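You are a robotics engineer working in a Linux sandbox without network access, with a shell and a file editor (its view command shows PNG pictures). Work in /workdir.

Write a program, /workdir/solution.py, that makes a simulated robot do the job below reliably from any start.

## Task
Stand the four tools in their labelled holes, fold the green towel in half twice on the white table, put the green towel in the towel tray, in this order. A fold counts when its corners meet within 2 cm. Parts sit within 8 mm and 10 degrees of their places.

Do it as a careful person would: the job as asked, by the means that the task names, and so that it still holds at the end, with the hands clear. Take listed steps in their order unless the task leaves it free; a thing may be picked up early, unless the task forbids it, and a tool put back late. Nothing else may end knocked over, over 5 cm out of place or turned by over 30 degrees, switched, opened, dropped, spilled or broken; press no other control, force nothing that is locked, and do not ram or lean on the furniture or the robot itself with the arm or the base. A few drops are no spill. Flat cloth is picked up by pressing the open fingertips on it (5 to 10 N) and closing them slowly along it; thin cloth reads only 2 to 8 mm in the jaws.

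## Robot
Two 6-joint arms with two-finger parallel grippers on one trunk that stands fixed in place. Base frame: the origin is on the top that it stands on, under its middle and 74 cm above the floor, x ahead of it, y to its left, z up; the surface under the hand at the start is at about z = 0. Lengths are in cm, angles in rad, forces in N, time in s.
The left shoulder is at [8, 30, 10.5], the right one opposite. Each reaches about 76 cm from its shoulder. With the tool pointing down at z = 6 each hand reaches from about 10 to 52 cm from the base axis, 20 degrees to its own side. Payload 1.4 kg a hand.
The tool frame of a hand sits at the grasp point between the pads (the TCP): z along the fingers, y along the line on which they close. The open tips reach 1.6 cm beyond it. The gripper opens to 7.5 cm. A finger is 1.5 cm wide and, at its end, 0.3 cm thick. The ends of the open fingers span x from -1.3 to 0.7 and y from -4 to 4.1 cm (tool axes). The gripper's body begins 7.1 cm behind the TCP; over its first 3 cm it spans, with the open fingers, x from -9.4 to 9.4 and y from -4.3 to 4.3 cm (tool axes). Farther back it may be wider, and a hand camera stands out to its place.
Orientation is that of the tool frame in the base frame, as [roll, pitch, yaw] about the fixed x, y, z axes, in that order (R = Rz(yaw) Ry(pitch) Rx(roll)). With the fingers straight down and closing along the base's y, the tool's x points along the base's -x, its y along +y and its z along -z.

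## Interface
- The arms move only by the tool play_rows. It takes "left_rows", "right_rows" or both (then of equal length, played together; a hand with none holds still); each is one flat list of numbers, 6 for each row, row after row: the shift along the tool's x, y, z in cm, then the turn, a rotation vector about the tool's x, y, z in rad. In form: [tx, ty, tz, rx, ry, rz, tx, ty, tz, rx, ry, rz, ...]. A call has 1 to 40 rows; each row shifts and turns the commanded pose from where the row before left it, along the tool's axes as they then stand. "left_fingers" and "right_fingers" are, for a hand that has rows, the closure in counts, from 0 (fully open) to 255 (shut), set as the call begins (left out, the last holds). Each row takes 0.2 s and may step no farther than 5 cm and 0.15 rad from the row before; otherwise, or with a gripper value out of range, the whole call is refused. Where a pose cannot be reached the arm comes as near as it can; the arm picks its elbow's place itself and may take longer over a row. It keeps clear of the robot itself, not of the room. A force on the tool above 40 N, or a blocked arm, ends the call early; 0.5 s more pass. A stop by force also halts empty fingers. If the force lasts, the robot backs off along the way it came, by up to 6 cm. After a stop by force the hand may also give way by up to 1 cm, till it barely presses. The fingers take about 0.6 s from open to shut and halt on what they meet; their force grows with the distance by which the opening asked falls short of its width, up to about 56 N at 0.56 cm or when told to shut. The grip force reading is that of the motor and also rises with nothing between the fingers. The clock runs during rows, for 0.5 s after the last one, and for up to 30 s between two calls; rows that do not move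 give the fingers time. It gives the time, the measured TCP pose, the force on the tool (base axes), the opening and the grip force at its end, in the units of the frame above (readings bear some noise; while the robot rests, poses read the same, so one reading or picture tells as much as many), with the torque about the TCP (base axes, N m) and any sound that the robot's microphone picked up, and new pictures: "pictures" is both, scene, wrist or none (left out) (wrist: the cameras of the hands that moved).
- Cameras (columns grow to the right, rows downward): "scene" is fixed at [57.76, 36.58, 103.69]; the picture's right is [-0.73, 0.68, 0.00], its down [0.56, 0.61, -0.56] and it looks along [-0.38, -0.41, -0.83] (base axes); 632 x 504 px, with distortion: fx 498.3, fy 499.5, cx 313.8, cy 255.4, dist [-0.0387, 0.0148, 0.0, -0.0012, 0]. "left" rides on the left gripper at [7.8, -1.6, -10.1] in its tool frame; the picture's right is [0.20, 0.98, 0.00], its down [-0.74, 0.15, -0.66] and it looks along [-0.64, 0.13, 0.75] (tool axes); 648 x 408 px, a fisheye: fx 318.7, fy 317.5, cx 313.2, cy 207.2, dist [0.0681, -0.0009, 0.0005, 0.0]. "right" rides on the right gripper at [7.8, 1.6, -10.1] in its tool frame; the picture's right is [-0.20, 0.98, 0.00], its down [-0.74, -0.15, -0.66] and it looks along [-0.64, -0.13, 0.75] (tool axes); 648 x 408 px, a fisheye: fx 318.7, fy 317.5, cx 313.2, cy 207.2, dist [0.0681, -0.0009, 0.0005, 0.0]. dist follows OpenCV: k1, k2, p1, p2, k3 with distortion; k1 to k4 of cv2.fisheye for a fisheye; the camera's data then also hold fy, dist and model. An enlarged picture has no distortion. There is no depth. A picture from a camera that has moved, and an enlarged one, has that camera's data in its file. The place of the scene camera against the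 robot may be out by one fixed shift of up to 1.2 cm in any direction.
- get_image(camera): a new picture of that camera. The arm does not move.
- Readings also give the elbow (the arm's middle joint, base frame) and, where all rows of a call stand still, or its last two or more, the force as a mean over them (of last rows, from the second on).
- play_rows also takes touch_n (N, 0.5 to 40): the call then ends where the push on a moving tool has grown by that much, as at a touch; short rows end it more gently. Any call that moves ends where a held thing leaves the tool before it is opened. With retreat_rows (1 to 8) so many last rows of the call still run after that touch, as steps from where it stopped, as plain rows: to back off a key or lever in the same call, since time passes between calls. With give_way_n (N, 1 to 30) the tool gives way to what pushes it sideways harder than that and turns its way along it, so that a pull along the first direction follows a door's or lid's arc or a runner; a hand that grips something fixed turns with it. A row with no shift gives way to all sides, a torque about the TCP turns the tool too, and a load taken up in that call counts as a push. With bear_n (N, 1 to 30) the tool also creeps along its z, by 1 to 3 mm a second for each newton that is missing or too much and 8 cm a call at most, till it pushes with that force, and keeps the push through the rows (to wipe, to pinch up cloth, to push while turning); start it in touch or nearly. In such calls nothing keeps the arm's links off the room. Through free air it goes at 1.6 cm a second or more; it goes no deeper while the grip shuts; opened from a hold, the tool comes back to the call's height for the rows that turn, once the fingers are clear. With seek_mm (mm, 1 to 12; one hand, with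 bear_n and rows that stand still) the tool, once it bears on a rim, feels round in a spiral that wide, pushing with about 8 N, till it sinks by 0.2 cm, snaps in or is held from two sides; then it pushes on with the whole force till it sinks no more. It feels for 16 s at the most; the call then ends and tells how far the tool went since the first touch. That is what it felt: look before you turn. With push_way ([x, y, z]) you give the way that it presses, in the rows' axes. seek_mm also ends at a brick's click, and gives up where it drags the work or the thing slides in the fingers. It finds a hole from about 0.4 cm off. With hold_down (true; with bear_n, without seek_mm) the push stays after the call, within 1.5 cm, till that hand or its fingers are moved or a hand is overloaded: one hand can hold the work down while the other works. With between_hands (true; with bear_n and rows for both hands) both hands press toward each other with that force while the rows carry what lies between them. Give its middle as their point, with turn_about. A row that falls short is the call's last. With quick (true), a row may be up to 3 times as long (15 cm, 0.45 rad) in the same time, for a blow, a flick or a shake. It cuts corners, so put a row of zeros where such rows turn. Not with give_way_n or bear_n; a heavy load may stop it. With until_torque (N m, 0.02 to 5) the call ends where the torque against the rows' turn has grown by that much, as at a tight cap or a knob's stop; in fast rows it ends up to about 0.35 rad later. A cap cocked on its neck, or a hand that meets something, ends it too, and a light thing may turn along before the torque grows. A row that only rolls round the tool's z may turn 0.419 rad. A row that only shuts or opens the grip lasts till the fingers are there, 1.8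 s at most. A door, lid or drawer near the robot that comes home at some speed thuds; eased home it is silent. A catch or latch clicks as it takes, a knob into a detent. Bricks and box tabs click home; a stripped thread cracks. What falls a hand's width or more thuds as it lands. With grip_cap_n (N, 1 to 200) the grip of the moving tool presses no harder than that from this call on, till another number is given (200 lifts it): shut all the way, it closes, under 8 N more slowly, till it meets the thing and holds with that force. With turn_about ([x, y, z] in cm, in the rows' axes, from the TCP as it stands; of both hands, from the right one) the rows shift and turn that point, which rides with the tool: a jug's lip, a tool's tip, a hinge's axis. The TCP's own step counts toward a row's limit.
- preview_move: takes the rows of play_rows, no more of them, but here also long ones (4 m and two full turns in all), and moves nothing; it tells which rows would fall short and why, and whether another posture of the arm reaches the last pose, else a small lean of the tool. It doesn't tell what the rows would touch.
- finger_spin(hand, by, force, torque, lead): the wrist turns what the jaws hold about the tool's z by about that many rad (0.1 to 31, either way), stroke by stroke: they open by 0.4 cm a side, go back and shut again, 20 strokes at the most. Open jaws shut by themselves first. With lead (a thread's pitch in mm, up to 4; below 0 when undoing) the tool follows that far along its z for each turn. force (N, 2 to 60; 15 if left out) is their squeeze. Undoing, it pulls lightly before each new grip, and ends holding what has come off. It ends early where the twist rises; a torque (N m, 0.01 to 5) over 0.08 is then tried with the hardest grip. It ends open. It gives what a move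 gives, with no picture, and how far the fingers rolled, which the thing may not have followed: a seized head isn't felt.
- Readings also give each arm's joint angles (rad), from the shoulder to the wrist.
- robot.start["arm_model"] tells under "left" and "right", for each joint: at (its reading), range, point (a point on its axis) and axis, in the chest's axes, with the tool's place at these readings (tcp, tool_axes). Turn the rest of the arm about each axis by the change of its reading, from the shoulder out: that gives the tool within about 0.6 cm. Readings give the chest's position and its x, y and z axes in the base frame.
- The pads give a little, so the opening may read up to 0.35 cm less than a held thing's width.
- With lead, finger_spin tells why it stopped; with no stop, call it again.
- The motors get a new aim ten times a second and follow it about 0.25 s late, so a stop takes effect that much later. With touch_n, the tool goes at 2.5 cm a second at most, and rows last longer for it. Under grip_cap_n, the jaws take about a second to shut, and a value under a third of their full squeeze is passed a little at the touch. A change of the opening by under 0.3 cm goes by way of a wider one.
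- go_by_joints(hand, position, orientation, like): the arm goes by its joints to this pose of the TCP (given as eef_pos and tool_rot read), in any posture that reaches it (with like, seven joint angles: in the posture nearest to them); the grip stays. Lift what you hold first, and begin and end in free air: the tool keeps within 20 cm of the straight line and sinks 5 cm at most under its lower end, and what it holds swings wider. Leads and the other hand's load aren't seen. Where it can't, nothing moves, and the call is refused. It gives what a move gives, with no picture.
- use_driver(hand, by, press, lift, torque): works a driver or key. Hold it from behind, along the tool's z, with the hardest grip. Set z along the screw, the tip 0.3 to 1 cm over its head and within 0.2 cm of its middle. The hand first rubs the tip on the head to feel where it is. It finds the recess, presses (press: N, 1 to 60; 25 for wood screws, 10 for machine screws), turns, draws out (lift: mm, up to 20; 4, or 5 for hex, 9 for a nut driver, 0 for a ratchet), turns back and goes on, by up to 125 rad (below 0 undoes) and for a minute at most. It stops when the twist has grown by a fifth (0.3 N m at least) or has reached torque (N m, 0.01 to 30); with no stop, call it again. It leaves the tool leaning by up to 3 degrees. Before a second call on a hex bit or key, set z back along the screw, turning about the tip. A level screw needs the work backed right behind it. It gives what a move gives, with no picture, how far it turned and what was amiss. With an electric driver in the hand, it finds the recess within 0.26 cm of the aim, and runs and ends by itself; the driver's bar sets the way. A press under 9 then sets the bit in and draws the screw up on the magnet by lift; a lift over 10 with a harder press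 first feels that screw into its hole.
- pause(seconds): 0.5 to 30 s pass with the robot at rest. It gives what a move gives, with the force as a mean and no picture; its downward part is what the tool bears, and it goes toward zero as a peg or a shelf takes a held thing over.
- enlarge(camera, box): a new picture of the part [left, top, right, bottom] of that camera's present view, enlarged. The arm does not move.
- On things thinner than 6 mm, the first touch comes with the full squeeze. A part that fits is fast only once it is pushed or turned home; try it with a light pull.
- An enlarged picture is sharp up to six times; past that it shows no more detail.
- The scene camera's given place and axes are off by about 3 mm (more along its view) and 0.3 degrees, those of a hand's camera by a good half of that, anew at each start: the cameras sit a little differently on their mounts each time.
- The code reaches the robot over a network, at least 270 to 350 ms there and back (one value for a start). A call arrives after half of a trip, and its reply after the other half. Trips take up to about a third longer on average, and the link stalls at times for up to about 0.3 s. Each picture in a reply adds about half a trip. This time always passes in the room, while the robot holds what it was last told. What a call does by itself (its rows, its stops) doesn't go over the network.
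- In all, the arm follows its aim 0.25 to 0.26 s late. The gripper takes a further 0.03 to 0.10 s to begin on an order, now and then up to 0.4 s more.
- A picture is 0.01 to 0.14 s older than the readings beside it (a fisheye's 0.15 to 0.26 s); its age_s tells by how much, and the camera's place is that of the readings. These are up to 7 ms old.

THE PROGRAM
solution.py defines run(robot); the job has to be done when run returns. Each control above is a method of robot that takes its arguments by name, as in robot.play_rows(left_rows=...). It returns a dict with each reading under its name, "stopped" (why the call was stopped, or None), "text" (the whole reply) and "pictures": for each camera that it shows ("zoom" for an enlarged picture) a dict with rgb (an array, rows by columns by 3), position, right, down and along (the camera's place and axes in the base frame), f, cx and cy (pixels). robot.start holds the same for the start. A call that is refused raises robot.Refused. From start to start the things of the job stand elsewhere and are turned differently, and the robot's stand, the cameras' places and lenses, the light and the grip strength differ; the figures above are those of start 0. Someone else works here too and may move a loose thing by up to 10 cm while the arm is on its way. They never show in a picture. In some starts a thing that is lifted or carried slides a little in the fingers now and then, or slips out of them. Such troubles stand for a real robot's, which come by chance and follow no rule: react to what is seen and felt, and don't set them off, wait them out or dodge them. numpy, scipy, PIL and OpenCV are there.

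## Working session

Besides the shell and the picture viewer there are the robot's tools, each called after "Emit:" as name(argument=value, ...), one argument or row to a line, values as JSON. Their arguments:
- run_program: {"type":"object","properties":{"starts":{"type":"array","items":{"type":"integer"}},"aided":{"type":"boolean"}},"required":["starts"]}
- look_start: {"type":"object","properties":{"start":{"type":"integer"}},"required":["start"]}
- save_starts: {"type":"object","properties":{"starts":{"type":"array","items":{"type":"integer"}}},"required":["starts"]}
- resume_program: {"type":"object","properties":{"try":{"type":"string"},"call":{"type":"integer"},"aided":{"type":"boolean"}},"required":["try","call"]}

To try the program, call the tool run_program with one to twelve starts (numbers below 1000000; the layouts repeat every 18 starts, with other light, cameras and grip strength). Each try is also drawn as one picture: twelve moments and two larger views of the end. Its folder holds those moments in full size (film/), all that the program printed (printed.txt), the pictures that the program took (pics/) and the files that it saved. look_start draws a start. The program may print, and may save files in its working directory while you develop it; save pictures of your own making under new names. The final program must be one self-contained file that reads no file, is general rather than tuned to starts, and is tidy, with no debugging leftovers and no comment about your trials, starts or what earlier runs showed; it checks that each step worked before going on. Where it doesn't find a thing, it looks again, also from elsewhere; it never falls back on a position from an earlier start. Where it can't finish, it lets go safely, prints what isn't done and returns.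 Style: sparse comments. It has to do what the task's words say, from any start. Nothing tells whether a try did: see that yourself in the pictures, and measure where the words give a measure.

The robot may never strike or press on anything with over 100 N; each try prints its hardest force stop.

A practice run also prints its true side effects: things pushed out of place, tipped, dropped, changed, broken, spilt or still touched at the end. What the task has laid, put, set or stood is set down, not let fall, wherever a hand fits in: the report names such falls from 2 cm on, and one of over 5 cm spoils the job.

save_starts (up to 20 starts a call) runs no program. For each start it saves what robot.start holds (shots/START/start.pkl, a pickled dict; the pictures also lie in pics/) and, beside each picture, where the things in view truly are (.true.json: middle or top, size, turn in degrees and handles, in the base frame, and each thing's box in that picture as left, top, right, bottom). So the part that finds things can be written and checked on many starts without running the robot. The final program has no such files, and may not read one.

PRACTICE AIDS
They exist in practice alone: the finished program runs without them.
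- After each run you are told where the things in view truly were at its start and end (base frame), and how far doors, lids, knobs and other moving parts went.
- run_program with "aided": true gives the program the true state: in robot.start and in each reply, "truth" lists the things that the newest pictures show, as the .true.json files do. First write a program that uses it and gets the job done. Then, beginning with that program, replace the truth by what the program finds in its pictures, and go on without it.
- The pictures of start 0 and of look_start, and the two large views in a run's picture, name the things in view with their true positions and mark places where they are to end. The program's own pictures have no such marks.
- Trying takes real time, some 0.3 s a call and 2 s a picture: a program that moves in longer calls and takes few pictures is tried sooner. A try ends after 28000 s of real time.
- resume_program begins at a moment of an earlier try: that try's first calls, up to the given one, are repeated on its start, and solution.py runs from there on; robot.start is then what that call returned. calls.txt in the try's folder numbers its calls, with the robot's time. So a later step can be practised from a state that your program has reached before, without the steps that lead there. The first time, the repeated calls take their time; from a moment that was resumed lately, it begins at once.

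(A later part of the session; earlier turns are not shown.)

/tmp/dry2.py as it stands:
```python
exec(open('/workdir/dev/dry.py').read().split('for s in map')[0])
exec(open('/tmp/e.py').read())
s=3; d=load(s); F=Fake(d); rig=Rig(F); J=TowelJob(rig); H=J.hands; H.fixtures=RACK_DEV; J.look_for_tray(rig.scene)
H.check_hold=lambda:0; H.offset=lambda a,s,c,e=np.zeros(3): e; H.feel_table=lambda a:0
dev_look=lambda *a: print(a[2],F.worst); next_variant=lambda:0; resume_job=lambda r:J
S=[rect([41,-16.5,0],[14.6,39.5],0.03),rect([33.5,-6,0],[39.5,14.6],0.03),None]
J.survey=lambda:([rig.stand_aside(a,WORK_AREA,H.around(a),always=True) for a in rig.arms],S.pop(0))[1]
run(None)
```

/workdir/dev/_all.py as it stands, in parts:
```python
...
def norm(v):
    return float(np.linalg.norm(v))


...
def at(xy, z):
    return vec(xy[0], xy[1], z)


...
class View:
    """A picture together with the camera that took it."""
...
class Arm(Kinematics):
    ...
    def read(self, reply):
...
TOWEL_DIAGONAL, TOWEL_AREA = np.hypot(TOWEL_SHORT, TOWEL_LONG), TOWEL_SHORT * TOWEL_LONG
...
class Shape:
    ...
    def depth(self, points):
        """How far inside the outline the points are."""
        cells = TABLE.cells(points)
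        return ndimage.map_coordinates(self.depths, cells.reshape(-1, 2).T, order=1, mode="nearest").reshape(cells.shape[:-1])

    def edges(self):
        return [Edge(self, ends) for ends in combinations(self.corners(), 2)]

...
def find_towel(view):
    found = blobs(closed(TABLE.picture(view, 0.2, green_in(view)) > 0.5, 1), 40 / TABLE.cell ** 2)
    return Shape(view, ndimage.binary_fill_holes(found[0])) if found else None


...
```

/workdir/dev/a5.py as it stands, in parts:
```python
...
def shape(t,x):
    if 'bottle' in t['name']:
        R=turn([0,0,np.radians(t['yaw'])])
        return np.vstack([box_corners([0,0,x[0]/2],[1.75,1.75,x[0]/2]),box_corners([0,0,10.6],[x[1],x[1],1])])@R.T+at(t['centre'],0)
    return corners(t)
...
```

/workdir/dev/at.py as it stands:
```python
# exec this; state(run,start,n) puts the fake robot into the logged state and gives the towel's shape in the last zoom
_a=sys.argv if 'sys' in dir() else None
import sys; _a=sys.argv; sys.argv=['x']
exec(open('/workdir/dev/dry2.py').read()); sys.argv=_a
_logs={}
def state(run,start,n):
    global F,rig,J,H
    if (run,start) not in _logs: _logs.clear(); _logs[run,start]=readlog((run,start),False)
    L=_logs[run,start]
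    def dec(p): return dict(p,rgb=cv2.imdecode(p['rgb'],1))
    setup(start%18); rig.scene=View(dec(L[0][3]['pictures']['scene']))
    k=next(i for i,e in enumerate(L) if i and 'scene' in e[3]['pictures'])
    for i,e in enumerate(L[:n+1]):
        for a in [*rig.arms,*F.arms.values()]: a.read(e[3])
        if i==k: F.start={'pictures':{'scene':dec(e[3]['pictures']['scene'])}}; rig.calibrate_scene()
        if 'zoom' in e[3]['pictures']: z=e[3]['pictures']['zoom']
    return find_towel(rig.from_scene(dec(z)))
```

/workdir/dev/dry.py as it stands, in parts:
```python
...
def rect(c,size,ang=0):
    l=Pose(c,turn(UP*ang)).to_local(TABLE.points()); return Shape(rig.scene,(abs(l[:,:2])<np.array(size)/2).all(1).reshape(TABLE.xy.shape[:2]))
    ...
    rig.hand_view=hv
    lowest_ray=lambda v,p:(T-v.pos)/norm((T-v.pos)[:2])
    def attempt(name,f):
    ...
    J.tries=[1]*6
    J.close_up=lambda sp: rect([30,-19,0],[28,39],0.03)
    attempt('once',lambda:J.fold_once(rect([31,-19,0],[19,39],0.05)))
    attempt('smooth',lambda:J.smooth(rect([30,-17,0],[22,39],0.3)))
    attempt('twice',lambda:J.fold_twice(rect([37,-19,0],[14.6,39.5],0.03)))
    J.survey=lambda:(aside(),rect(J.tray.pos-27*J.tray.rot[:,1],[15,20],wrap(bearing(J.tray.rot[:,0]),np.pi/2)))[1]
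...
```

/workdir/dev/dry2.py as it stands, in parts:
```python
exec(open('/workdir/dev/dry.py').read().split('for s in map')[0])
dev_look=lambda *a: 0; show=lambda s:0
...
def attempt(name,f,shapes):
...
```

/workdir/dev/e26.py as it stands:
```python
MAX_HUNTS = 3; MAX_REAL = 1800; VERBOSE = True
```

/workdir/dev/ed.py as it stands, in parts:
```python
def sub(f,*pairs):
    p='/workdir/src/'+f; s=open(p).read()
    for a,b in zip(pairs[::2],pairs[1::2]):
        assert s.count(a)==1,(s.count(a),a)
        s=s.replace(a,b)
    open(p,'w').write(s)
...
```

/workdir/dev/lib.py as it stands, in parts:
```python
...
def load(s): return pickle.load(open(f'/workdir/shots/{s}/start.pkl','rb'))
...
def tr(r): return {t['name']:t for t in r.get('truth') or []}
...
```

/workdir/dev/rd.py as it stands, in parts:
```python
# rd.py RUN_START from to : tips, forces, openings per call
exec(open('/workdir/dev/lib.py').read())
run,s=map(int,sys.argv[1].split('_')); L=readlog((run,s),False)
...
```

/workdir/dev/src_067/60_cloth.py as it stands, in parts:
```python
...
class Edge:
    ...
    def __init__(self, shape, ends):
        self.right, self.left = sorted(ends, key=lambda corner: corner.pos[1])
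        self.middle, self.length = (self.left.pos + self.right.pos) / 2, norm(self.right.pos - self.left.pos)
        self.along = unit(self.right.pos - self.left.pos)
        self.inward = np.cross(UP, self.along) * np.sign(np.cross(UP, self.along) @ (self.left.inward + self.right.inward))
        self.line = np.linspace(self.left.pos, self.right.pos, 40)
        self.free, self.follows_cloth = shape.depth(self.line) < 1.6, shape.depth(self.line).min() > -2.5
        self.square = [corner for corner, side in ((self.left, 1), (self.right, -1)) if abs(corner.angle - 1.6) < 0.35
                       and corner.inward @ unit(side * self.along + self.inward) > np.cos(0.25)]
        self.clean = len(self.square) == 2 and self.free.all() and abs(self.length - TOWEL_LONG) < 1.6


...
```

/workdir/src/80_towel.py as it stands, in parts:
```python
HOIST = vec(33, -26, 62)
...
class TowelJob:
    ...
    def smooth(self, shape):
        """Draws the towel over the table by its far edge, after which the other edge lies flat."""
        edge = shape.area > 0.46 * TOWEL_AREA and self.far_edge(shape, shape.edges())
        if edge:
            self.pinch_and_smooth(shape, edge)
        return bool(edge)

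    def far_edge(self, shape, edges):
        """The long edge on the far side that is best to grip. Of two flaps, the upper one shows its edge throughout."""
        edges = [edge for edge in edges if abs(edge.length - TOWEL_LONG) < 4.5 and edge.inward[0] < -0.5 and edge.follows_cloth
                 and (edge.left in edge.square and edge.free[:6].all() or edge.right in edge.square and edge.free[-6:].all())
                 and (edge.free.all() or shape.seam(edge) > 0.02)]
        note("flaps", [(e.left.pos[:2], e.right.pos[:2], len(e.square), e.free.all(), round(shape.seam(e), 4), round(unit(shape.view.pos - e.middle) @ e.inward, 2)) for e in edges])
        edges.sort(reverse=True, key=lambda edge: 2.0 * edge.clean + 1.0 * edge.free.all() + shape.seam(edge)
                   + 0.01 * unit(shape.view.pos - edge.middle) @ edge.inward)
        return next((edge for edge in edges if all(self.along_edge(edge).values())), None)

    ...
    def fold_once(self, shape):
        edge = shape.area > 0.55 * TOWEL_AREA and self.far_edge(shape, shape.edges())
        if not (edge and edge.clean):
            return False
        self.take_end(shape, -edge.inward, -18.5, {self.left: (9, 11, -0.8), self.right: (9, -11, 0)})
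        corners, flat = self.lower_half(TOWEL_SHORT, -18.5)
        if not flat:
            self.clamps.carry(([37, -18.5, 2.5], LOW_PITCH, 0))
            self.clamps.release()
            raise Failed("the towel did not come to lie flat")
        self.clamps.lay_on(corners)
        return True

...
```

```bash
cd /workdir && cat > dev/shapes.py <<'E'
# shapes.py RUN... : collects the surveyed outlines with the true corners into dev/shapes_RUN.pkl
exec(open('/workdir/dev/at.py').read())
import re
for run in map(int,sys.argv[1:]):
    out=[]
    for d in sorted(glob.glob('/workdir/runs/%03d_*'%run)):
        s=int(d.split('start')[1]); txt=open(d+'/notes.txt').read()
        ns=sorted({int(m) for m in re.findall(r'\[(\d+) \d+s\] ==',txt)})
        if not ns: continue
        state(run,s,ns[0]); L=_logs[run,s]; T={}
        for i,e in enumerate(L):
            for a in rig.arms: a.read(e[3])
            T.update(tr(e[3]))
            if i in ns and 'zoom' in e[3]['pictures']:
                p=e[3]['pictures']['zoom']
                out.append(dict(run=run,start=s,n=i,pic=p,pos=rig.scene.pos,rot=rig.scene.rot,C=np.array(T['green towel']['own_corners']) if T else None))
    pickle.dump(out,open('/workdir/dev/shapes_%d.pkl'%run,'wb')); print(run,len(out))
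E
cat >> dev/lib.py <<'E'
def shapes(*runs):
    for run in runs:
        for d in pickle.load(open('/workdir/dev/shapes_%d.pkl'%run,'rb')):
            v=View(dict(d['pic'],rgb=cv2.imdecode(d['pic']['rgb'],1))); v.pos,v.rot=d['pos'],d['rot']
            yield '%d_%d:%d'%(d['run'],d['start'],d['n']),find_towel(v),d['C']
E
python3 dev/shapes.py 63 67; cat > /tmp/r.py <<'E'
exec(open('/workdir/dev/lib.py').read())
for name,sh,C in shapes(63,67):
    for e in sh.edges():
        if abs(e.length-38.5)<2.5 and len(e.square)==2 and e.inward[0]<-.5:
            d=cdist([e.left.pos[:2],e.right.pos[:2]],C[:,:2]); k=d.argmin(1)
            if sh.depth(e.line).max()<3.5: print(name,'len %.1f bow %.1f %.1f area %.2f'%(e.length,sh.depth(e.line).max(),sh.depth(e.line).min(),sh.area/TOWEL_AREA),'err',d.min(1).round(1),'others in',np.round([(C[i]-e.middle)@e.inward for i in range(4) if i not in k],0))
E
python3 /tmp/r.py
```

```text
63 68
67 86
63_48:156 len 38.4 bow 0.5 0.1 area 0.69 err [0.1 0.6] others in [ 9. 10.]
63_48:199 len 38.6 bow 0.3 -0.2 area 0.52 err [0.1 0.4] others in [0. 0.]
63_49:187 len 38.7 bow 0.7 0.0 area 0.67 err [0.5 0.4] others in [ 8. 10.]
63_49:230 len 39.4 bow 0.7 0.1 area 0.51 err [0.2 0.3] others in [-0. -1.]
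63_50:223 len 39.2 bow 0.5 0.1 area 0.63 err [0.2 0.4] others in [11. 10.]
63_50:267 len 38.8 bow 0.6 -0.2 area 0.53 err [0.4 0.3] others in [-1.  1.]
63_52:205 len 38.8 bow 0.8 0.1 area 0.70 err [0.3 0.5] others in [7. 9.]
63_52:250 len 38.2 bow 0.4 -0.3 area 0.52 err [0.4 0.5] others in [ 3. -0.]
63_54:182 len 39.0 bow 0.8 0.1 area 0.71 err [0.3 0.3] others in [11. 13.]
63_54:226 len 39.1 bow 0.5 0.1 area 0.55 err [0.  0.4] others in [ 1. -0.]
63_55:225 len 38.5 bow 0.5 0.1 area 0.71 err [0.1 0.5] others in [9. 9.]
63_55:270 len 38.9 bow 0.5 0.0 area 0.56 err [0.1 0.4] others in [1. 1.]
63_57:177 len 38.5 bow 1.5 0.1 area 0.65 err [0.2 0.8] others in [ 6. 10.]
63_58:149 len 38.4 bow 2.8 0.1 area 0.60 err [0.3 0.4] others in [2. 9.]
63_58:280 len 39.6 bow 1.5 0.1 area 0.62 err [0.1 0.9] others in [5. 9.]
63_58:325 len 38.4 bow 0.4 -0.4 area 0.54 err [0.1 0.5] others in [1. 3.]
63_59:198 len 39.1 bow 0.5 0.1 area 0.70 err [0.3 0.2] others in [11.  6.]
63_59:243 len 38.3 bow 0.2 -0.3 area 0.54 err [0.4 0.2] others in [0. 1.]
67_60:177 len 39.1 bow 0.7 0.1 area 0.63 err [0.3 0.3] others in [16.  8.]
67_60:251 len 38.6 bow 0.8 0.1 area 0.48 err [0.5 0.9] others in [3. 3.]
67_61:160 len 38.9 bow 0.5 0.0 area 0.62 err [0.4 0.2] others in [10.  9.]
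67_61:236 len 39.0 bow 0.3 -0.0 area 0.49 err [0.2 1.1] others in [3. 3.]
67_61:357 len 37.6 bow 0.7 -0.5 area 0.66 err [0.5 0.3] others in [ 9. 24.]
67_61:424 len 38.6 bow 0.9 0.1 area 0.67 err [0.4 0.2] others in [ 9. 26.]
67_61:493 len 38.6 bow 1.0 0.1 area 0.67 err [0.3 0.4] others in [ 8. 26.]
67_62:173 len 39.2 bow 0.8 0.1 area 0.64 err [0.3 0.3] others in [ 5. 10.]
67_62:232 len 39.0 bow 0.7 0.1 area 0.70 err [0.5 0.7] others in [-1. 18.]
67_62:325 len 39.0 bow 1.7 0.1 area 0.53 err [0.3 0.7] others in [1. 3.]
67_62:373 len 39.2 bow 2.7 -0.2 area 0.66 err [0.6 3.6] others in [-2. 28.]
67_64:165 len 38.4 bow 0.5 0.1 area 0.65 err [0.7 0.8] others in [9. 6.]
67_64:231 len 38.5 bow 0.7 -0.1 area 0.60 err [0.8 2. ] others in [8. 3.]
67_64:301 len 39.4 bow 0.6 0.0 area 0.57 err [0.8 1.5] others in [ 8. -2.]
67_66:201 len 39.0 bow 0.4 0.1 area 0.52 err [0.2 0.4] others in [6. 6.]
67_67:175 len 39.0 bow 1.6 0.0 area 0.59 err [0.3 0.5] others in [ 5. 10.]
67_68:169 len 38.9 bow 1.5 0.1 area 0.64 err [0.4 0.3] others in [11.  8.]
67_68:228 len 38.6 bow 0.7 -0.1 area 0.55 err [0.3 0.2] others in [-0.  4.]
67_68:236 len 38.6 bow 0.8 -0.1 area 0.55 err [0.4 0.3] others in [-1.  4.]
67_68:244 len 38.5 bow 0.7 -0.1 area 0.55 err [0.5 0.2] others in [-0.  4.]
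67_68:252 len 38.8 bow 0.8 -0.0 area 0.55 err [0.2 0.2] others in [-1.  4.]
67_68:389 len 38.8 bow 0.9 0.1 area 0.66 err [0.4 0.4] others in [12.  9.]
67_68:458 len 38.6 bow 0.6 0.0 area 0.65 err [0.6 0.2] others in [12.  9.]
67_69:184 len 39.2 bow 0.8 0.1 area 0.67 err [0.4 0.3] others in [11.  9.]
67_69:243 len 38.9 bow 1.4 0.1 area 0.56 err [0.1 0.4] others in [1. 5.]
67_69:356 len 38.5 bow 2.5 0.1 area 0.70 err [0.6 1. ] others in [-2. 24.]
67_70:162 len 38.8 bow 0.7 0.1 area 0.68 err [0.1 0.4] others in [ 7. 11.]
67_70:231 len 38.1 bow 0.8 0.1 area 0.67 err [0. 1.] others in [ 5. 12.]
67_70:300 len 38.5 bow 0.9 0.1 area 0.67 err [0.1 0.6] others in [ 5. 11.]
67_70:366 len 38.1 bow 0.7 0.1 area 0.67 err [0.1 0.7] others in [ 5. 11.]
67_70:425 len 39.5 bow 1.4 0.1 area 0.44 err [1.9 0.9] others in [6. 6.]
67_70:496 len 38.9 bow 0.7 0.0 area 0.49 err [0.1 0.6] others in [ 6. 11.]
67_71:189 len 39.3 bow 0.7 0.1 area 0.65 err [0.3 0.2] others in [ 7. 10.]
```

```bash
cd /workdir && python3 - <<'E'
exec(open('/workdir/dev/ed.py').read())
sub('60_cloth.py','''        self.line = np.linspace(self.left.pos, self.right.pos, 40)
        self.free, self.follows_cloth = shape.depth(self.line) < 1.6, shape.depth(self.line).min() > -2.5
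''','''        depths = shape.depth(np.linspace(self.left.pos, self.right.pos, 40))
        self.free, self.follows_cloth = depths < 1.6, depths.min() > -2.5
''','and self.free.all() and abs','and abs(depths - 1).max() < 1.9 and abs')
sub('80_towel.py','''        edge = shape.area > 0.55 * TOWEL_AREA and self.far_edge(shape, shape.edges())
        if not (edge and edge.clean):
''','''        edge = next((edge for edge in shape.edges() if edge.clean and edge.inward[0] < -0.6), None)
        if edge is None or shape.area < 0.575 * TOWEL_AREA:
''','shape.area > 0.46 * TOWEL_AREA','shape.area > 0.43 * TOWEL_AREA','and (edge.free.all() or shape.seam','and (edge.clean or edge.free.all() or shape.seam')
E
python3 dev/dry2.py 3 | tr '|' '\n' | cut -c1-60; python3 - <<'E'
import re
s=open('/workdir/dev/dry.py').read()
s=s[:s.index("    J.close_up=lambda sp: rect([30,-19,0]")]+"    attempt('smooth',lambda:J.smooth(rect([30,-17,0],[22,39],0.3)))\n"
s=s.replace("lowest_ray=lambda v,p:(T-v.pos)/norm((T-v.pos)[:2])","lowest_ray=lambda v,p:(T+(p-HOIST)-v.pos)/norm((T-v.pos)[:2])")
open('/workdir/dev/dry.py','w').write(s)
E
python3 dev/dry.py 3; echo 'MAX_HUNTS = 4; MAX_REAL = 1900; VERBOSE = True' > dev/e26.py; python3 build.py dev dev/e26.py
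```

```text
3 once True 0.06 653 rim 1.4 carry<draw_in gap 6.5 come_down
 short (Failed('the towel did not come to lie flat'), [], No
 twice True 0.07 814 rim 1.7 carry<draw_in gap 3.9 shove<sho
 back True 0.16 80 rim 99.0 carry<draw_in gap 39.5 lift<shov
 back True 0.16 80 rim 9.3 press<shove gap 27.2 lift<shove 
 letgo [ 30.05 -18.55   8.96] 0.06 274 rim 1.3 carry<<lambda
 letgo [30. -6.  9.] 0.16 301 rim 1.6 carry<<lambda> gap 6.0
 put True 0.1 444 rim 0.5 leave_flat<put_away gap 6.4 grip<t
 
3 diag True -0.2 486 | 3 diag True 0.06 294 | 3 diag True -0.24 488 | 3 diag True 0.05 364 | 3 smooth True 0.06 271 | 
```

Emit:
run_program(
  starts=[72,73,74,75,76,77,78,79,80,81,82,83],
  aided=true,
)

```text
start 72: the program ran to its end; ended at 1281 s after 550 calls; force stops 0; side effects: none; picture: runs/068_start72/film.png
truly, at the start (base frame, cm): plate cleaner bottle middle [26.2, -31.0, 5.8], turned 92.0 degrees; bed glue tube middle [40.9, -28.5, 4.6], turned 108.0 degrees; nozzle needle tube middle [36.2, -41.9, 3.7], turned 69.0 degrees; nozzle brush middle [39.9, -46.7, 1.0], turned -95.0 degrees; green towel middle [26.6, -9.2, 1.6], its own corners [[21.3, -13.7, 0.1], [30.3, -19.5, 1.0], [28.5, 3.7, 0.1], [23.9, 1.1, 0.1]], 24% lying open; white table top [15.5, -14.0, 0.0], turned -90.0 degrees; tray top [28.4, 19.9, 0.4], turned 96.0 degrees; towel tray middle [28.4, 19.9, 1.3], turned 96.0 degrees; red motor plug middle [35.3, 43.8, 0.6], turned -180.0 degrees; blue motor plug middle [40.0, 48.8, 0.6], turned -180.0 degrees; green motor plug middle [25.9, 44.8, 0.6], turned -180.0 degrees; yellow motor plug middle [30.6, 49.8, 0.6], turned -180.0 degrees
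truly, at the end (base frame, cm): plate cleaner bottle middle [15.6, -53.3, 6.2], turned 22.0 degrees; bed glue tube middle [15.5, -48.3, 5.0], turned 38.0 degrees; nozzle needle tube middle [15.5, -43.8, 4.1], turned 19.0 degrees; nozzle brush middle [15.5, -39.4, 6.9], turned -18.0 degrees; green towel middle [37.5, -8.1, 0.5], its own corners [[46.2, -15.2, 0.3], [46.1, -15.2, 0.1], [46.3, -15.7, 0.4], [46.3, -13.7, 0.6]], 26% lying open; white table top [15.5, -14.0, 0.0], turned -90.0 degrees; tray top [28.4, 19.9, 0.4], turned 96.0 degrees; towel tray middle [28.4, 19.9, 1.3], turned 96.0 degrees; wiring chart middle [-3.4, 66.0, 13.3], turned 90.0 degrees
max 2.0 2.0

start 73: the program ran to its end; ended at 1353 s after 611 calls; force stops 0; side effects: none; picture: runs/068_start73/film.png
truly, at the start (base frame, cm): plate cleaner bottle middle [26.2, -37.7, 5.8], turned 55.0 degrees; bed glue tube middle [36.1, -43.5, 4.6], turned 63.0 degrees; nozzle needle tube middle [34.8, -34.1, 3.7], turned 107.0 degrees; nozzle brush middle [30.2, -56.7, 1.0], turned -65.0 degrees; green towel middle [26.6, -9.2, 1.6], its own corners [[21.3, -13.7, 0.1], [30.3, -19.5, 1.0], [28.5, 3.7, 0.1], [23.9, 1.1, 0.1]], 24% lying open; white table top [15.5, -14.0, 0.0], turned -90.0 degrees; tray top [28.8, 22.7, 0.4], turned 92.0 degrees; towel tray middle [28.8, 22.7, 1.3], turned 92.0 degrees; red motor plug middle [35.3, 43.8, 0.6], turned -180.0 degrees; blue motor plug middle [40.0, 48.8, 0.6], turned -180.0 degrees; green motor plug middle [25.9, 44.8, 0.6], turned -180.0 degrees; yellow motor plug middle [30.6, 49.8, 0.6], turned -180.0 degrees
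truly, at the end (base frame, cm): plate cleaner bottle middle [15.6, -53.2, 6.2], turned 5.0 degrees; bed glue tube middle [15.5, -48.4, 5.0], turned 23.0 degrees; nozzle needle tube middle [15.6, -43.9, 4.1], turned 48.0 degrees; nozzle brush middle [15.6, -39.1, 6.9], turned -21.0 degrees; green towel middle [39.7, -18.6, 0.5], its own corners [[46.4, 0.3, 1.0], [47.6, 1.0, 0.1], [44.9, -38.5, 0.1], [45.0, -38.3, 0.7]], 50% lying open; white table top [15.5, -14.0, 0.0], turned -90.0 degrees; tray top [28.8, 22.7, 0.4], turned 92.0 degrees; towel tray middle [28.8, 22.7, 1.3], turned 92.0 degrees; green motor plug middle [25.9, 44.8, 0.6], turned -180.0 degrees; red motor plug middle [35.3, 43.8, 0.6], turned -180.0 degrees; yellow motor plug middle [30.6, 49.8, 0.6], turned -180.0 degrees; blue motor plug middle [40.0, 48.8, 0.6], turned -180.0 degrees; wiring chart middle [-3.4, 66.0, 13.3], turned 90.0 degrees
max 39.6 39.6

start 74: the program ran to its end; ended at 1411 s after 596 calls; force stops 0; side effects: none; picture: runs/068_start74/film.png
truly, at the start (base frame, cm): plate cleaner bottle middle [38.5, -26.3, 5.8], turned 109.0 degrees; bed glue tube middle [33.1, -35.1, 4.6], turned 111.0 degrees; nozzle needle tube middle [38.6, -40.3, 3.7], turned 83.0 degrees; nozzle brush middle [32.1, -53.7, 1.0], turned -82.0 degrees; green towel middle [26.6, -9.2, 1.6], its own corners [[21.3, -13.7, 0.1], [30.3, -19.5, 1.0], [28.5, 3.7, 0.1], [23.9, 1.1, 0.1]], 24% lying open; white table top [15.5, -14.0, 0.0], turned -90.0 degrees; tray top [31.0, 21.3, 0.4], turned 87.0 degrees; towel tray middle [31.0, 21.3, 1.3], turned 87.0 degrees; red motor plug middle [35.3, 43.8, 0.6], turned -180.0 degrees; blue motor plug middle [40.0, 48.8, 0.6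], turned -180.0 degrees; green motor plug middle [25.9, 44.8, 0.6], turned -180.0 degrees; yellow motor plug middle [30.6, 49.8, 0.6], turned -180.0 degrees
truly, at the end (base frame, cm): plate cleaner bottle middle [15.6, -53.3, 6.2], turned 38.0 degrees; bed glue tube middle [15.3, -48.5, 5.0], turned 63.0 degrees; nozzle needle tube middle [15.6, -43.9, 4.1], turned 33.0 degrees; nozzle brush middle [15.7, -39.3, 6.9], turned -19.0 degrees; green towel middle [33.9, -19.2, 0.4], its own corners [[35.7, -0.2, 0.6], [43.2, 0.4, 0.1], [44.5, -38.4, 0.1], [35.8, -38.5, 0.3]], 62% lying open; white table top [15.5, -14.0, 0.0], turned -90.0 degrees; tray top [31.0, 21.3, 0.4], turned 87.0 degrees; green motor plug middle [25.9, 44.8, 0.6], turned -180.0 degrees; wiring chart middle [-3.4, 66.0, 13.3], turned 90.0 degrees; red motor plug middle [35.3, 43.8, 0.6], turned -180.0 degrees; towel tray middle [31.0, 21.3, 1.3], turned 87.0 degrees
max 39.6 39.6

start 75: the program ran to its end; ended at 275 s after 110 calls; force stops 0; side effects: none; picture: runs/068_start75/film.png
truly, at the start (base frame, cm): plate cleaner bottle middle [37.3, -34.4, 5.8], turned 69.0 degrees; bed glue tube middle [30.6, -31.3, 4.6], turned 106.0 degrees; nozzle needle tube middle [33.7, -40.3, 3.7], turned 119.0 degrees; nozzle brush middle [27.8, -55.7, 1.0], turned -99.0 degrees; green towel middle [26.6, -9.2, 1.6], its own corners [[21.3, -13.7, 0.1], [30.3, -19.5, 1.0], [28.5, 3.7, 0.1], [23.9, 1.1, 0.1]], 24% lying open; white table top [15.5, -14.0, 0.0], turned -90.0 degrees; tray top [28.2, 20.7, 0.4], turned 83.0 degrees; towel tray middle [28.2, 20.7, 1.3], turned 83.0 degrees; red motor plug middle [35.3, 43.8, 0.6], turned -180.0 degrees; blue motor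 plug middle [40.0, 48.8, 0.6], turned -180.0 degrees; green motor plug middle [25.9, 44.8, 0.6], turned -180.0 degrees; yellow motor plug middle [30.6, 49.8, 0.6], turned -180.0 degrees
truly, at the end (base frame, cm): plate cleaner bottle middle [22.1, -53.9, 1.7], turned -27.0 degrees; bed glue tube middle [15.5, -48.4, 5.0], turned 48.0 degrees; nozzle needle tube middle [15.5, -43.9, 4.1], turned 79.0 degrees; nozzle brush middle [15.6, -39.3, 6.9], turned -20.0 degrees; green towel middle [26.6, -9.2, 1.6], its own corners [[21.3, -13.7, 0.1], [30.3, -19.5, 1.0], [28.5, 3.7, 0.1], [23.9, 1.1, 0.1]], 24% lying open; white table top [15.5, -14.0, 0.0], turned -90.0 degrees; tray top [28.2, 20.7, 0.4], turned 83.0 degrees; towel tray middle [28.2, 20.7, 1.3], turned 83.0 degrees; red motor plug middle [35.3, 43.8, 0.6], turned -180.0 degrees; blue motor plug middle [40.0, 48.8, 0.6], turned -180.0 degrees; green motor plug middle [25.9, 44.8, 0.6], turned -180.0 degrees; yellow motor plug middle [30.6, 49.8, 0.6], turned -180.0 degrees
max 23.3 23.3

start 76: the program ran to its end; ended at 952 s after 454 calls; force stops 0; side effects: none; picture: runs/068_start76/film.png
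truly, at the start (base frame, cm): plate cleaner bottle middle [26.1, -28.1, 5.8], turned 116.0 degrees; bed glue tube middle [33.8, -38.1, 4.6], turned 105.0 degrees; nozzle needle tube middle [26.3, -47.2, 3.7], turned 93.0 degrees; nozzle brush middle [32.8, -53.0, 1.0], turned -110.0 degrees; green towel middle [26.6, -9.2, 1.6], its own corners [[21.3, -13.7, 0.1], [30.3, -19.5, 1.0], [28.5, 3.7, 0.1], [23.9, 1.1, 0.1]], 24% lying open; white table top [15.5, -14.0, 0.0], turned -90.0 degrees; tray top [30.0, 16.4, 0.4], turned 87.0 degrees; red motor plug middle [35.3, 43.8, 0.6], turned -180.0 degrees; towel tray middle [30.0, 16.4, 1.3], turned 87.0 degrees; blue motor plug middle [40.0, 48.8, 0.6], turned -180.0 degrees; green motor plug middle [25.9, 44.8, 0.6], turned -180.0 degrees; yellow motor plug middle [30.6, 49.8, 0.6], turned -180.0 degrees
truly, at the end (base frame, cm): plate cleaner bottle middle [15.6, -53.2, 6.2], turned 46.0 degrees; bed glue tube middle [15.6, -48.3, 5.0], turned 54.0 degrees; nozzle needle tube middle [15.5, -43.9, 4.1], turned 63.0 degrees; nozzle brush middle [15.5, -39.4, 6.9], turned -18.0 degrees; green towel middle [31.1, 17.3, 0.9], its own corners [[39.6, 10.2, 0.7], [40.0, 10.0, 1.0], [39.3, 10.0, 0.5], [39.8, 10.4, 0.6]], 25% lying open; white table top [15.5, -14.0, 0.0], turned -90.0 degrees; tray top [29.8, 17.0, 0.4], turned 88.0 degrees; towel tray middle [29.8, 17.0, 1.3], turned 88.0 degrees
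max 0.7 0.9

start 77: the program ran to its end; ended at 787 s after 330 calls; force stops 0; side effects: none; picture: runs/068_start77/film.png
truly, at the start (base frame, cm): plate cleaner bottle middle [28.3, -34.4, 5.8], turned 105.0 degrees; bed glue tube middle [26.8, -28.8, 4.6], turned 83.0 degrees; nozzle needle tube middle [25.1, -40.9, 3.7], turned 64.0 degrees; nozzle brush middle [40.3, -41.1, 1.0], turned -110.0 degrees; green towel middle [26.6, -9.2, 1.6], its own corners [[21.3, -13.7, 0.1], [30.3, -19.5, 1.0], [28.5, 3.7, 0.1], [23.9, 1.1, 0.1]], 24% lying open; white table top [15.5, -14.0, 0.0], turned -90.0 degrees; tray top [32.7, 21.3, 0.4], turned 97.0 degrees; towel tray middle [32.7, 21.3, 1.3], turned 97.0 degrees; red motor plug middle [35.3, 43.8, 0.6], turned -180.0 degrees; blue motor plug middle [40.0, 48.8, 0.6], turned -180.0 degrees; green motor plug middle [25.9, 44.8, 0.6], turned -180.0 degrees; yellow motor plug middle [30.6, 49.8, 0.6], turned -180.0 degrees
truly, at the end (base frame, cm): plate cleaner bottle middle [15.5, -53.3, 6.2], turned 46.0 degrees; bed glue tube middle [15.5, -48.4, 5.0], turned -27.0 degrees; nozzle needle tube middle [15.6, -43.9, 4.1], turned 34.0 degrees; nozzle brush middle [15.7, -39.3, 6.9], turned -19.0 degrees; green towel middle [27.3, -20.2, 0.4], its own corners [[27.0, -44.9, 1.2], [38.5, -24.9, 0.1], [15.2, 2.0, 1.1], [31.9, -11.0, 0.1]], 53% lying open; white table top [15.5, -14.0, 0.0], turned -90.0 degrees; tray top [32.7, 21.3, 0.4], turned 97.0 degrees; towel tray middle [32.7, 21.3, 1.3], turned 97.0 degrees; green motor plug middle [25.9, 44.8, 0.6], turned -180.0 degrees; red motor plug middle [35.3, 43.8, 0.6], turned -180.0 degrees; yellow motor plug middle [30.6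, 49.8, 0.6], turned -180.0 degrees; blue motor plug middle [40.0, 48.8, 0.6], turned -180.0 degrees; wiring chart middle [-3.4, 66.0, 13.3], turned 90.0 degrees
max 48.4 48.4

start 78: the program ran to its end; ended at 1312 s after 602 calls; force stops 0; side effects: none; picture: runs/068_start78/film.png
truly, at the start (base frame, cm): plate cleaner bottle middle [28.0, -38.0, 5.8], turned 69.0 degrees; bed glue tube middle [23.9, -26.7, 4.6], turned 115.0 degrees; nozzle needle tube middle [29.0, -44.7, 3.7], turned 59.0 degrees; nozzle brush middle [36.1, -51.3, 1.0], turned -88.0 degrees; green towel middle [26.6, -9.2, 1.6], its own corners [[21.3, -13.7, 0.1], [30.3, -19.5, 1.0], [28.5, 3.7, 0.1], [23.9, 1.1, 0.1]], 24% lying open; white table top [15.5, -14.0, 0.0], turned -90.0 degrees; tray top [32.5, 20.6, 0.4], turned 94.0 degrees; towel tray middle [32.5, 20.6, 1.3], turned 94.0 degrees; red motor plug middle [35.3, 43.8, 0.6], turned -180.0 degrees; blue motor plug middle [40.0, 48.8, 0.6], turned -180.0 degrees; green motor plug middle [25.9, 44.8, 0.6], turned -180.0 degrees; yellow motor plug middle [30.6, 49.8, 0.6], turned -180.0 degrees
truly, at the end (base frame, cm): plate cleaner bottle middle [15.4, -53.2, 6.2], turned 21.0 degrees; bed glue tube middle [15.4, -48.4, 5.0], turned 45.0 degrees; nozzle needle tube middle [15.5, -43.8, 4.1], turned 29.0 degrees; nozzle brush middle [15.5, -39.3, 6.9], turned -18.0 degrees; green towel middle [36.5, -19.1, 0.3], its own corners [[37.3, 0.9, 0.6], [48.6, -0.6, 0.1], [46.3, -39.8, 0.2], [38.5, -37.1, 0.3]], 66% lying open; white table top [15.5, -14.0, 0.0], turned -90.0 degrees; tray top [32.5, 20.6, 0.4], turned 94.0 degrees; towel tray middle [32.5, 20.6, 1.3], turned 94.0 degrees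; green motor plug middle [25.9, 44.8, 0.6], turned -180.0 degrees; red motor plug middle [35.3, 43.8, 0.6], turned -180.0 degrees; yellow motor plug middle [30.6, 49.8, 0.6], turned -180.0 degrees; blue motor plug middle [40.0, 48.8, 0.6], turned -180.0 degrees; wiring chart middle [-3.4, 66.0, 13.3], turned 90.0 degrees
max 41.7 41.7

start 79: the program ran to its end; ended at 802 s after 382 calls; force stops 0; side effects: none; picture: runs/068_start79/film.png
truly, at the start (base frame, cm): plate cleaner bottle middle [37.5, -31.1, 5.8], turned 72.0 degrees; bed glue tube middle [24.8, -28.8, 4.6], turned 71.0 degrees; nozzle needle tube middle [24.6, -46.6, 3.7], turned 96.0 degrees; nozzle brush middle [40.6, -48.8, 1.0], turned -93.0 degrees; green towel middle [26.6, -9.2, 1.6], its own corners [[21.3, -13.7, 0.1], [30.3, -19.5, 1.0], [28.5, 3.7, 0.1], [23.9, 1.1, 0.1]], 24% lying open; white table top [15.5, -14.0, 0.0], turned -90.0 degrees; tray top [27.2, 21.5, 0.4], turned 97.0 degrees; towel tray middle [27.2, 21.5, 1.3], turned 97.0 degrees; red motor plug middle [35.3, 43.8, 0.6], turned -180.0 degrees; blue motor plug middle [40.0, 48.8, 0.6], turned -180.0 degrees; green motor plug middle [25.9, 44.8, 0.6], turned -180.0 degrees; yellow motor plug middle [30.6, 49.8, 0.6], turned -180.0 degrees
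truly, at the end (base frame, cm): plate cleaner bottle middle [15.5, -53.3, 6.2], turned 1.0 degrees; bed glue tube middle [15.4, -48.3, 5.0], turned 1.0 degrees; nozzle needle tube middle [15.6, -43.8, 4.1], turned 66.0 degrees; nozzle brush middle [15.7, -39.3, 6.9], turned -21.0 degrees; green towel middle [28.3, 19.8, 1.2], its own corners [[37.5, 15.3, 0.5], [37.5, 15.8, 0.7], [37.6, 16.9, 0.6], [37.7, 16.6, 0.8]], 27% lying open; white table top [15.5, -14.0, 0.0], turned -90.0 degrees; tray top [27.2, 21.5, 0.4], turned 97.0 degrees; towel tray middle [27.2, 21.5, 1.3], turned 97.0 degrees; green motor plug middle [25.9, 44.8, 0.6], turned -180.0 degrees; red motor plug middle [35.3, 43.8, 0.6], turned -180.0 degrees; yellow motor plug middle [30.6, 49.8, 0.6], turned -180.0 degrees; blue motor plug middle [40.0, 48.8, 0.6], turned -180.0 degrees; wiring chart middle [-3.4, 66.0, 13.3], turned 90.0 degrees
max 1.6 1.6

start 80: the program ran to its end; ended at 1540 s after 738 calls; force stops 0; side effects: none; picture: runs/068_start80/film.png
truly, at the start (base frame, cm): plate cleaner bottle middle [37.6, -27.2, 5.8], turned 119.0 degrees; bed glue tube middle [26.5, -30.3, 4.6], turned 78.0 degrees; nozzle needle tube middle [42.7, -36.2, 3.7], turned 59.0 degrees; nozzle brush middle [25.7, -58.2, 1.0], turned -77.0 degrees; green towel middle [26.6, -9.2, 1.6], its own corners [[21.3, -13.7, 0.1], [30.3, -19.5, 1.0], [28.5, 3.7, 0.1], [23.9, 1.1, 0.1]], 24% lying open; white table top [15.5, -14.0, 0.0], turned -90.0 degrees; tray top [33.0, 21.9, 0.4], turned 94.0 degrees; towel tray middle [33.0, 21.9, 1.3], turned 94.0 degrees; red motor plug middle [35.3, 43.8, 0.6], turned -180.0 degrees; blue motor plug middle [40.0, 48.8, 0.6],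 turned -180.0 degrees; green motor plug middle [25.9, 44.8, 0.6], turned -180.0 degrees; yellow motor plug middle [30.6, 49.8, 0.6], turned -180.0 degrees
truly, at the end (base frame, cm): plate cleaner bottle middle [15.6, -53.3, 6.2], turned 49.0 degrees; bed glue tube middle [15.5, -48.4, 5.0], turned 18.0 degrees; nozzle needle tube middle [15.5, -43.8, 4.1], turned -1.0 degrees; nozzle brush middle [15.6, -39.4, 6.9], turned -18.0 degrees; green towel middle [34.2, 20.3, 0.8], its own corners [[44.0, 14.0, 1.1], [44.4, 14.4, 1.0], [44.0, 14.3, 0.7], [44.1, 14.4, 0.6]], 26% lying open; white table top [15.5, -14.0, 0.0], turned -90.0 degrees; tray top [33.3, 21.6, 0.4], turned 93.0 degrees; towel tray middle [33.3, 21.6, 1.3], turned 93.0 degrees; green motor plug middle [25.9, 44.8, 0.6], turned -180.0 degrees; red motor plug middle [35.3, 43.8, 0.6], turned -180.0 degrees; yellow motor plug middle [30.6, 49.8, 0.6], turned -180.0 degrees; blue motor plug middle [40.0, 48.8, 0.6], turned -180.0 degrees; wiring chart middle [-3.4, 66.0, 13.3], turned 90.0 degrees
max 0.6 0.6

start 81: the program ran to its end; ended at 484 s after 221 calls; force stops 0; side effects: none; picture: runs/068_start81/film.png
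truly, at the start (base frame, cm): plate cleaner bottle middle [34.2, -31.4, 5.8], turned 68.0 degrees; bed glue tube middle [41.4, -32.8, 4.6], turned 80.0 degrees; nozzle needle tube middle [33.7, -38.6, 3.7], turned 81.0 degrees; nozzle brush middle [38.2, -50.8, 1.0], turned -93.0 degrees; green towel middle [26.6, -9.2, 1.6], its own corners [[21.3, -13.7, 0.1], [30.3, -19.5, 1.0], [28.5, 3.7, 0.1], [23.9, 1.1, 0.1]], 24% lying open; white table top [15.5, -14.0, 0.0], turned -90.0 degrees; tray top [33.7, 18.7, 0.4], turned 80.0 degrees; towel tray middle [33.7, 18.7, 1.3], turned 80.0 degrees; red motor plug middle [35.3, 43.8, 0.6], turned -180.0 degrees; blue motor plug middle [40.0, 48.8, 0.6], turned -180.0 degrees; green motor plug middle [25.9, 44.8, 0.6], turned -180.0 degrees; yellow motor plug middle [30.6, 49.8, 0.6], turned -180.0 degrees
truly, at the end (base frame, cm): plate cleaner bottle middle [15.5, -53.3, 6.2], turned -2.0 degrees; bed glue tube middle [15.4, -48.5, 5.0], turned 20.0 degrees; nozzle needle tube middle [15.4, -43.8, 4.1], turned 41.0 degrees; nozzle brush middle [15.7, -39.2, 6.9], turned -19.0 degrees; green towel middle [28.1, -23.8, 0.6], its own corners [[43.2, -10.6, 0.1], [14.6, -2.9, 0.2], [39.1, -29.6, 0.4], [27.1, -44.7, 1.2]], 57% lying open; white table top [15.5, -14.0, 0.0], turned -90.0 degrees; tray top [33.7, 18.7, 0.4], turned 80.0 degrees; green motor plug middle [25.9, 44.8, 0.6], turned -180.0 degrees; towel tray middle [33.7, 18.7, 1.3], turned 80.0 degrees; red motor plug middle [35.3, 43.8, 0.6], turned -180.0 degrees; yellow motor plug middle [30.6, 49.8, 0.6], turned -180.0 degrees; blue motor plug middle [40.0, 48.8, 0.6], turned -180.0 degrees; wiring chart middle [-3.4, 66.0, 13.3], turned 90.0 degrees
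max 43.6 43.6

start 82: the program ran to its end; ended at 1249 s after 595 calls; force stops 0; side effects: none; picture: runs/068_start82/film.png
truly, at the start (base frame, cm): plate cleaner bottle middle [37.9, -27.9, 5.8], turned 121.0 degrees; bed glue tube middle [37.0, -39.8, 4.6], turned 82.0 degrees; nozzle needle tube middle [33.6, -35.2, 3.7], turned 78.0 degrees; nozzle brush middle [28.9, -53.0, 1.0], turned -109.0 degrees; green towel middle [26.6, -9.2, 1.6], its own corners [[21.3, -13.7, 0.1], [30.3, -19.5, 1.0], [28.5, 3.7, 0.1], [23.9, 1.1, 0.1]], 24% lying open; white table top [15.5, -14.0, 0.0], turned -90.0 degrees; tray top [31.5, 18.1, 0.4], turned 83.0 degrees; towel tray middle [31.5, 18.1, 1.3], turned 83.0 degrees; red motor plug middle [35.3, 43.8, 0.6], turned -180.0 degrees; blue motor plug middle [40.0, 48.8, 0.6], turned -180.0 degrees; green motor plug middle [25.9, 44.8, 0.6], turned -180.0 degrees; yellow motor plug middle [30.6, 49.8, 0.6], turned -180.0 degrees
truly, at the end (base frame, cm): plate cleaner bottle middle [15.5, -53.3, 6.2], turned 47.0 degrees; bed glue tube middle [15.3, -48.4, 5.0], turned 32.0 degrees; nozzle needle tube middle [15.5, -44.0, 4.1], turned 27.0 degrees; nozzle brush middle [15.7, -39.3, 6.9], turned -18.0 degrees; green towel middle [32.8, 20.6, 1.3], its own corners [[39.9, 16.2, 0.6], [40.5, 9.9, 1.3], [42.3, 12.5, 0.5], [32.5, 17.6, 1.5]], 28% lying open; white table top [15.5, -14.0, 0.0], turned -90.0 degrees; tray top [31.5, 18.1, 0.4], turned 83.0 degrees; green motor plug middle [25.9, 44.8, 0.6], turned -180.0 degrees; towel tray middle [31.5, 18.1, 1.3], turned 83.0 degrees; red motor plug middle [35.3, 43.8, 0.6], turned -180.0 degrees; yellow motor plug middle [30.6, 49.8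, 0.6], turned -180.0 degrees; blue motor plug middle [40.0, 48.8, 0.6], turned -180.0 degrees; wiring chart middle [-3.4, 66.0, 13.3], turned 90.0 degrees
max 11.1 11.1

start 83: the program ran to its end; ended at 778 s after 335 calls; force stops 0; side effects: none; picture: runs/068_start83/film.png
truly, at the start (base frame, cm): plate cleaner bottle middle [26.9, -33.2, 5.8], turned 92.0 degrees; bed glue tube middle [44.4, -32.7, 4.6], turned 79.0 degrees; nozzle needle tube middle [27.9, -41.3, 3.7], turned 116.0 degrees; nozzle brush middle [40.1, -43.4, 1.0], turned -89.0 degrees; green towel middle [26.6, -9.2, 1.6], its own corners [[21.3, -13.7, 0.1], [30.3, -19.5, 1.0], [28.5, 3.7, 0.1], [23.9, 1.1, 0.1]], 24% lying open; tray top [27.2, 22.0, 0.4], turned 96.0 degrees; towel tray middle [27.2, 22.0, 1.3], turned 96.0 degrees; red motor plug middle [35.3, 43.8, 0.6], turned -180.0 degrees; blue motor plug middle [40.0, 48.8, 0.6], turned -180.0 degrees; green motor plug middle [25.9, 44.8, 0.6], turned -180.0 degrees; yellow motor plug middle [30.6, 49.8, 0.6], turned -180.0 degrees
truly, at the end (base frame, cm): plate cleaner bottle middle [15.5, -53.2, 6.2], turned 31.0 degrees; bed glue tube middle [15.6, -48.3, 5.0], turned 18.0 degrees; nozzle needle tube middle [15.6, -43.8, 4.1], turned 77.0 degrees; nozzle brush middle [15.6, -39.4, 6.9], turned -18.0 degrees; green towel middle [29.3, -18.0, 0.8], its own corners [[16.6, 3.6, 2.5], [39.5, -9.2, 1.3], [28.4, -41.8, 2.4], [44.9, -21.9, 0.1]], 50% lying open; white table top [15.5, -14.0, 0.0], turned -90.0 degrees; tray top [27.2, 22.0, 0.4], turned 96.0 degrees; towel tray middle [27.2, 22.0, 1.3], turned 96.0 degrees; green motor plug middle [25.9, 44.8, 0.6], turned -180.0 degrees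; red motor plug middle [35.3, 43.8, 0.6], turned -180.0 degrees; yellow motor plug middle [30.6, 49.8, 0.6], turned -180.0 degrees; blue motor plug middle [40.0, 48.8, 0.6], turned -180.0 degrees; wiring chart middle [-3.4, 66.0, 13.3], turned 90.0 degrees
max 46.9 46.9
```

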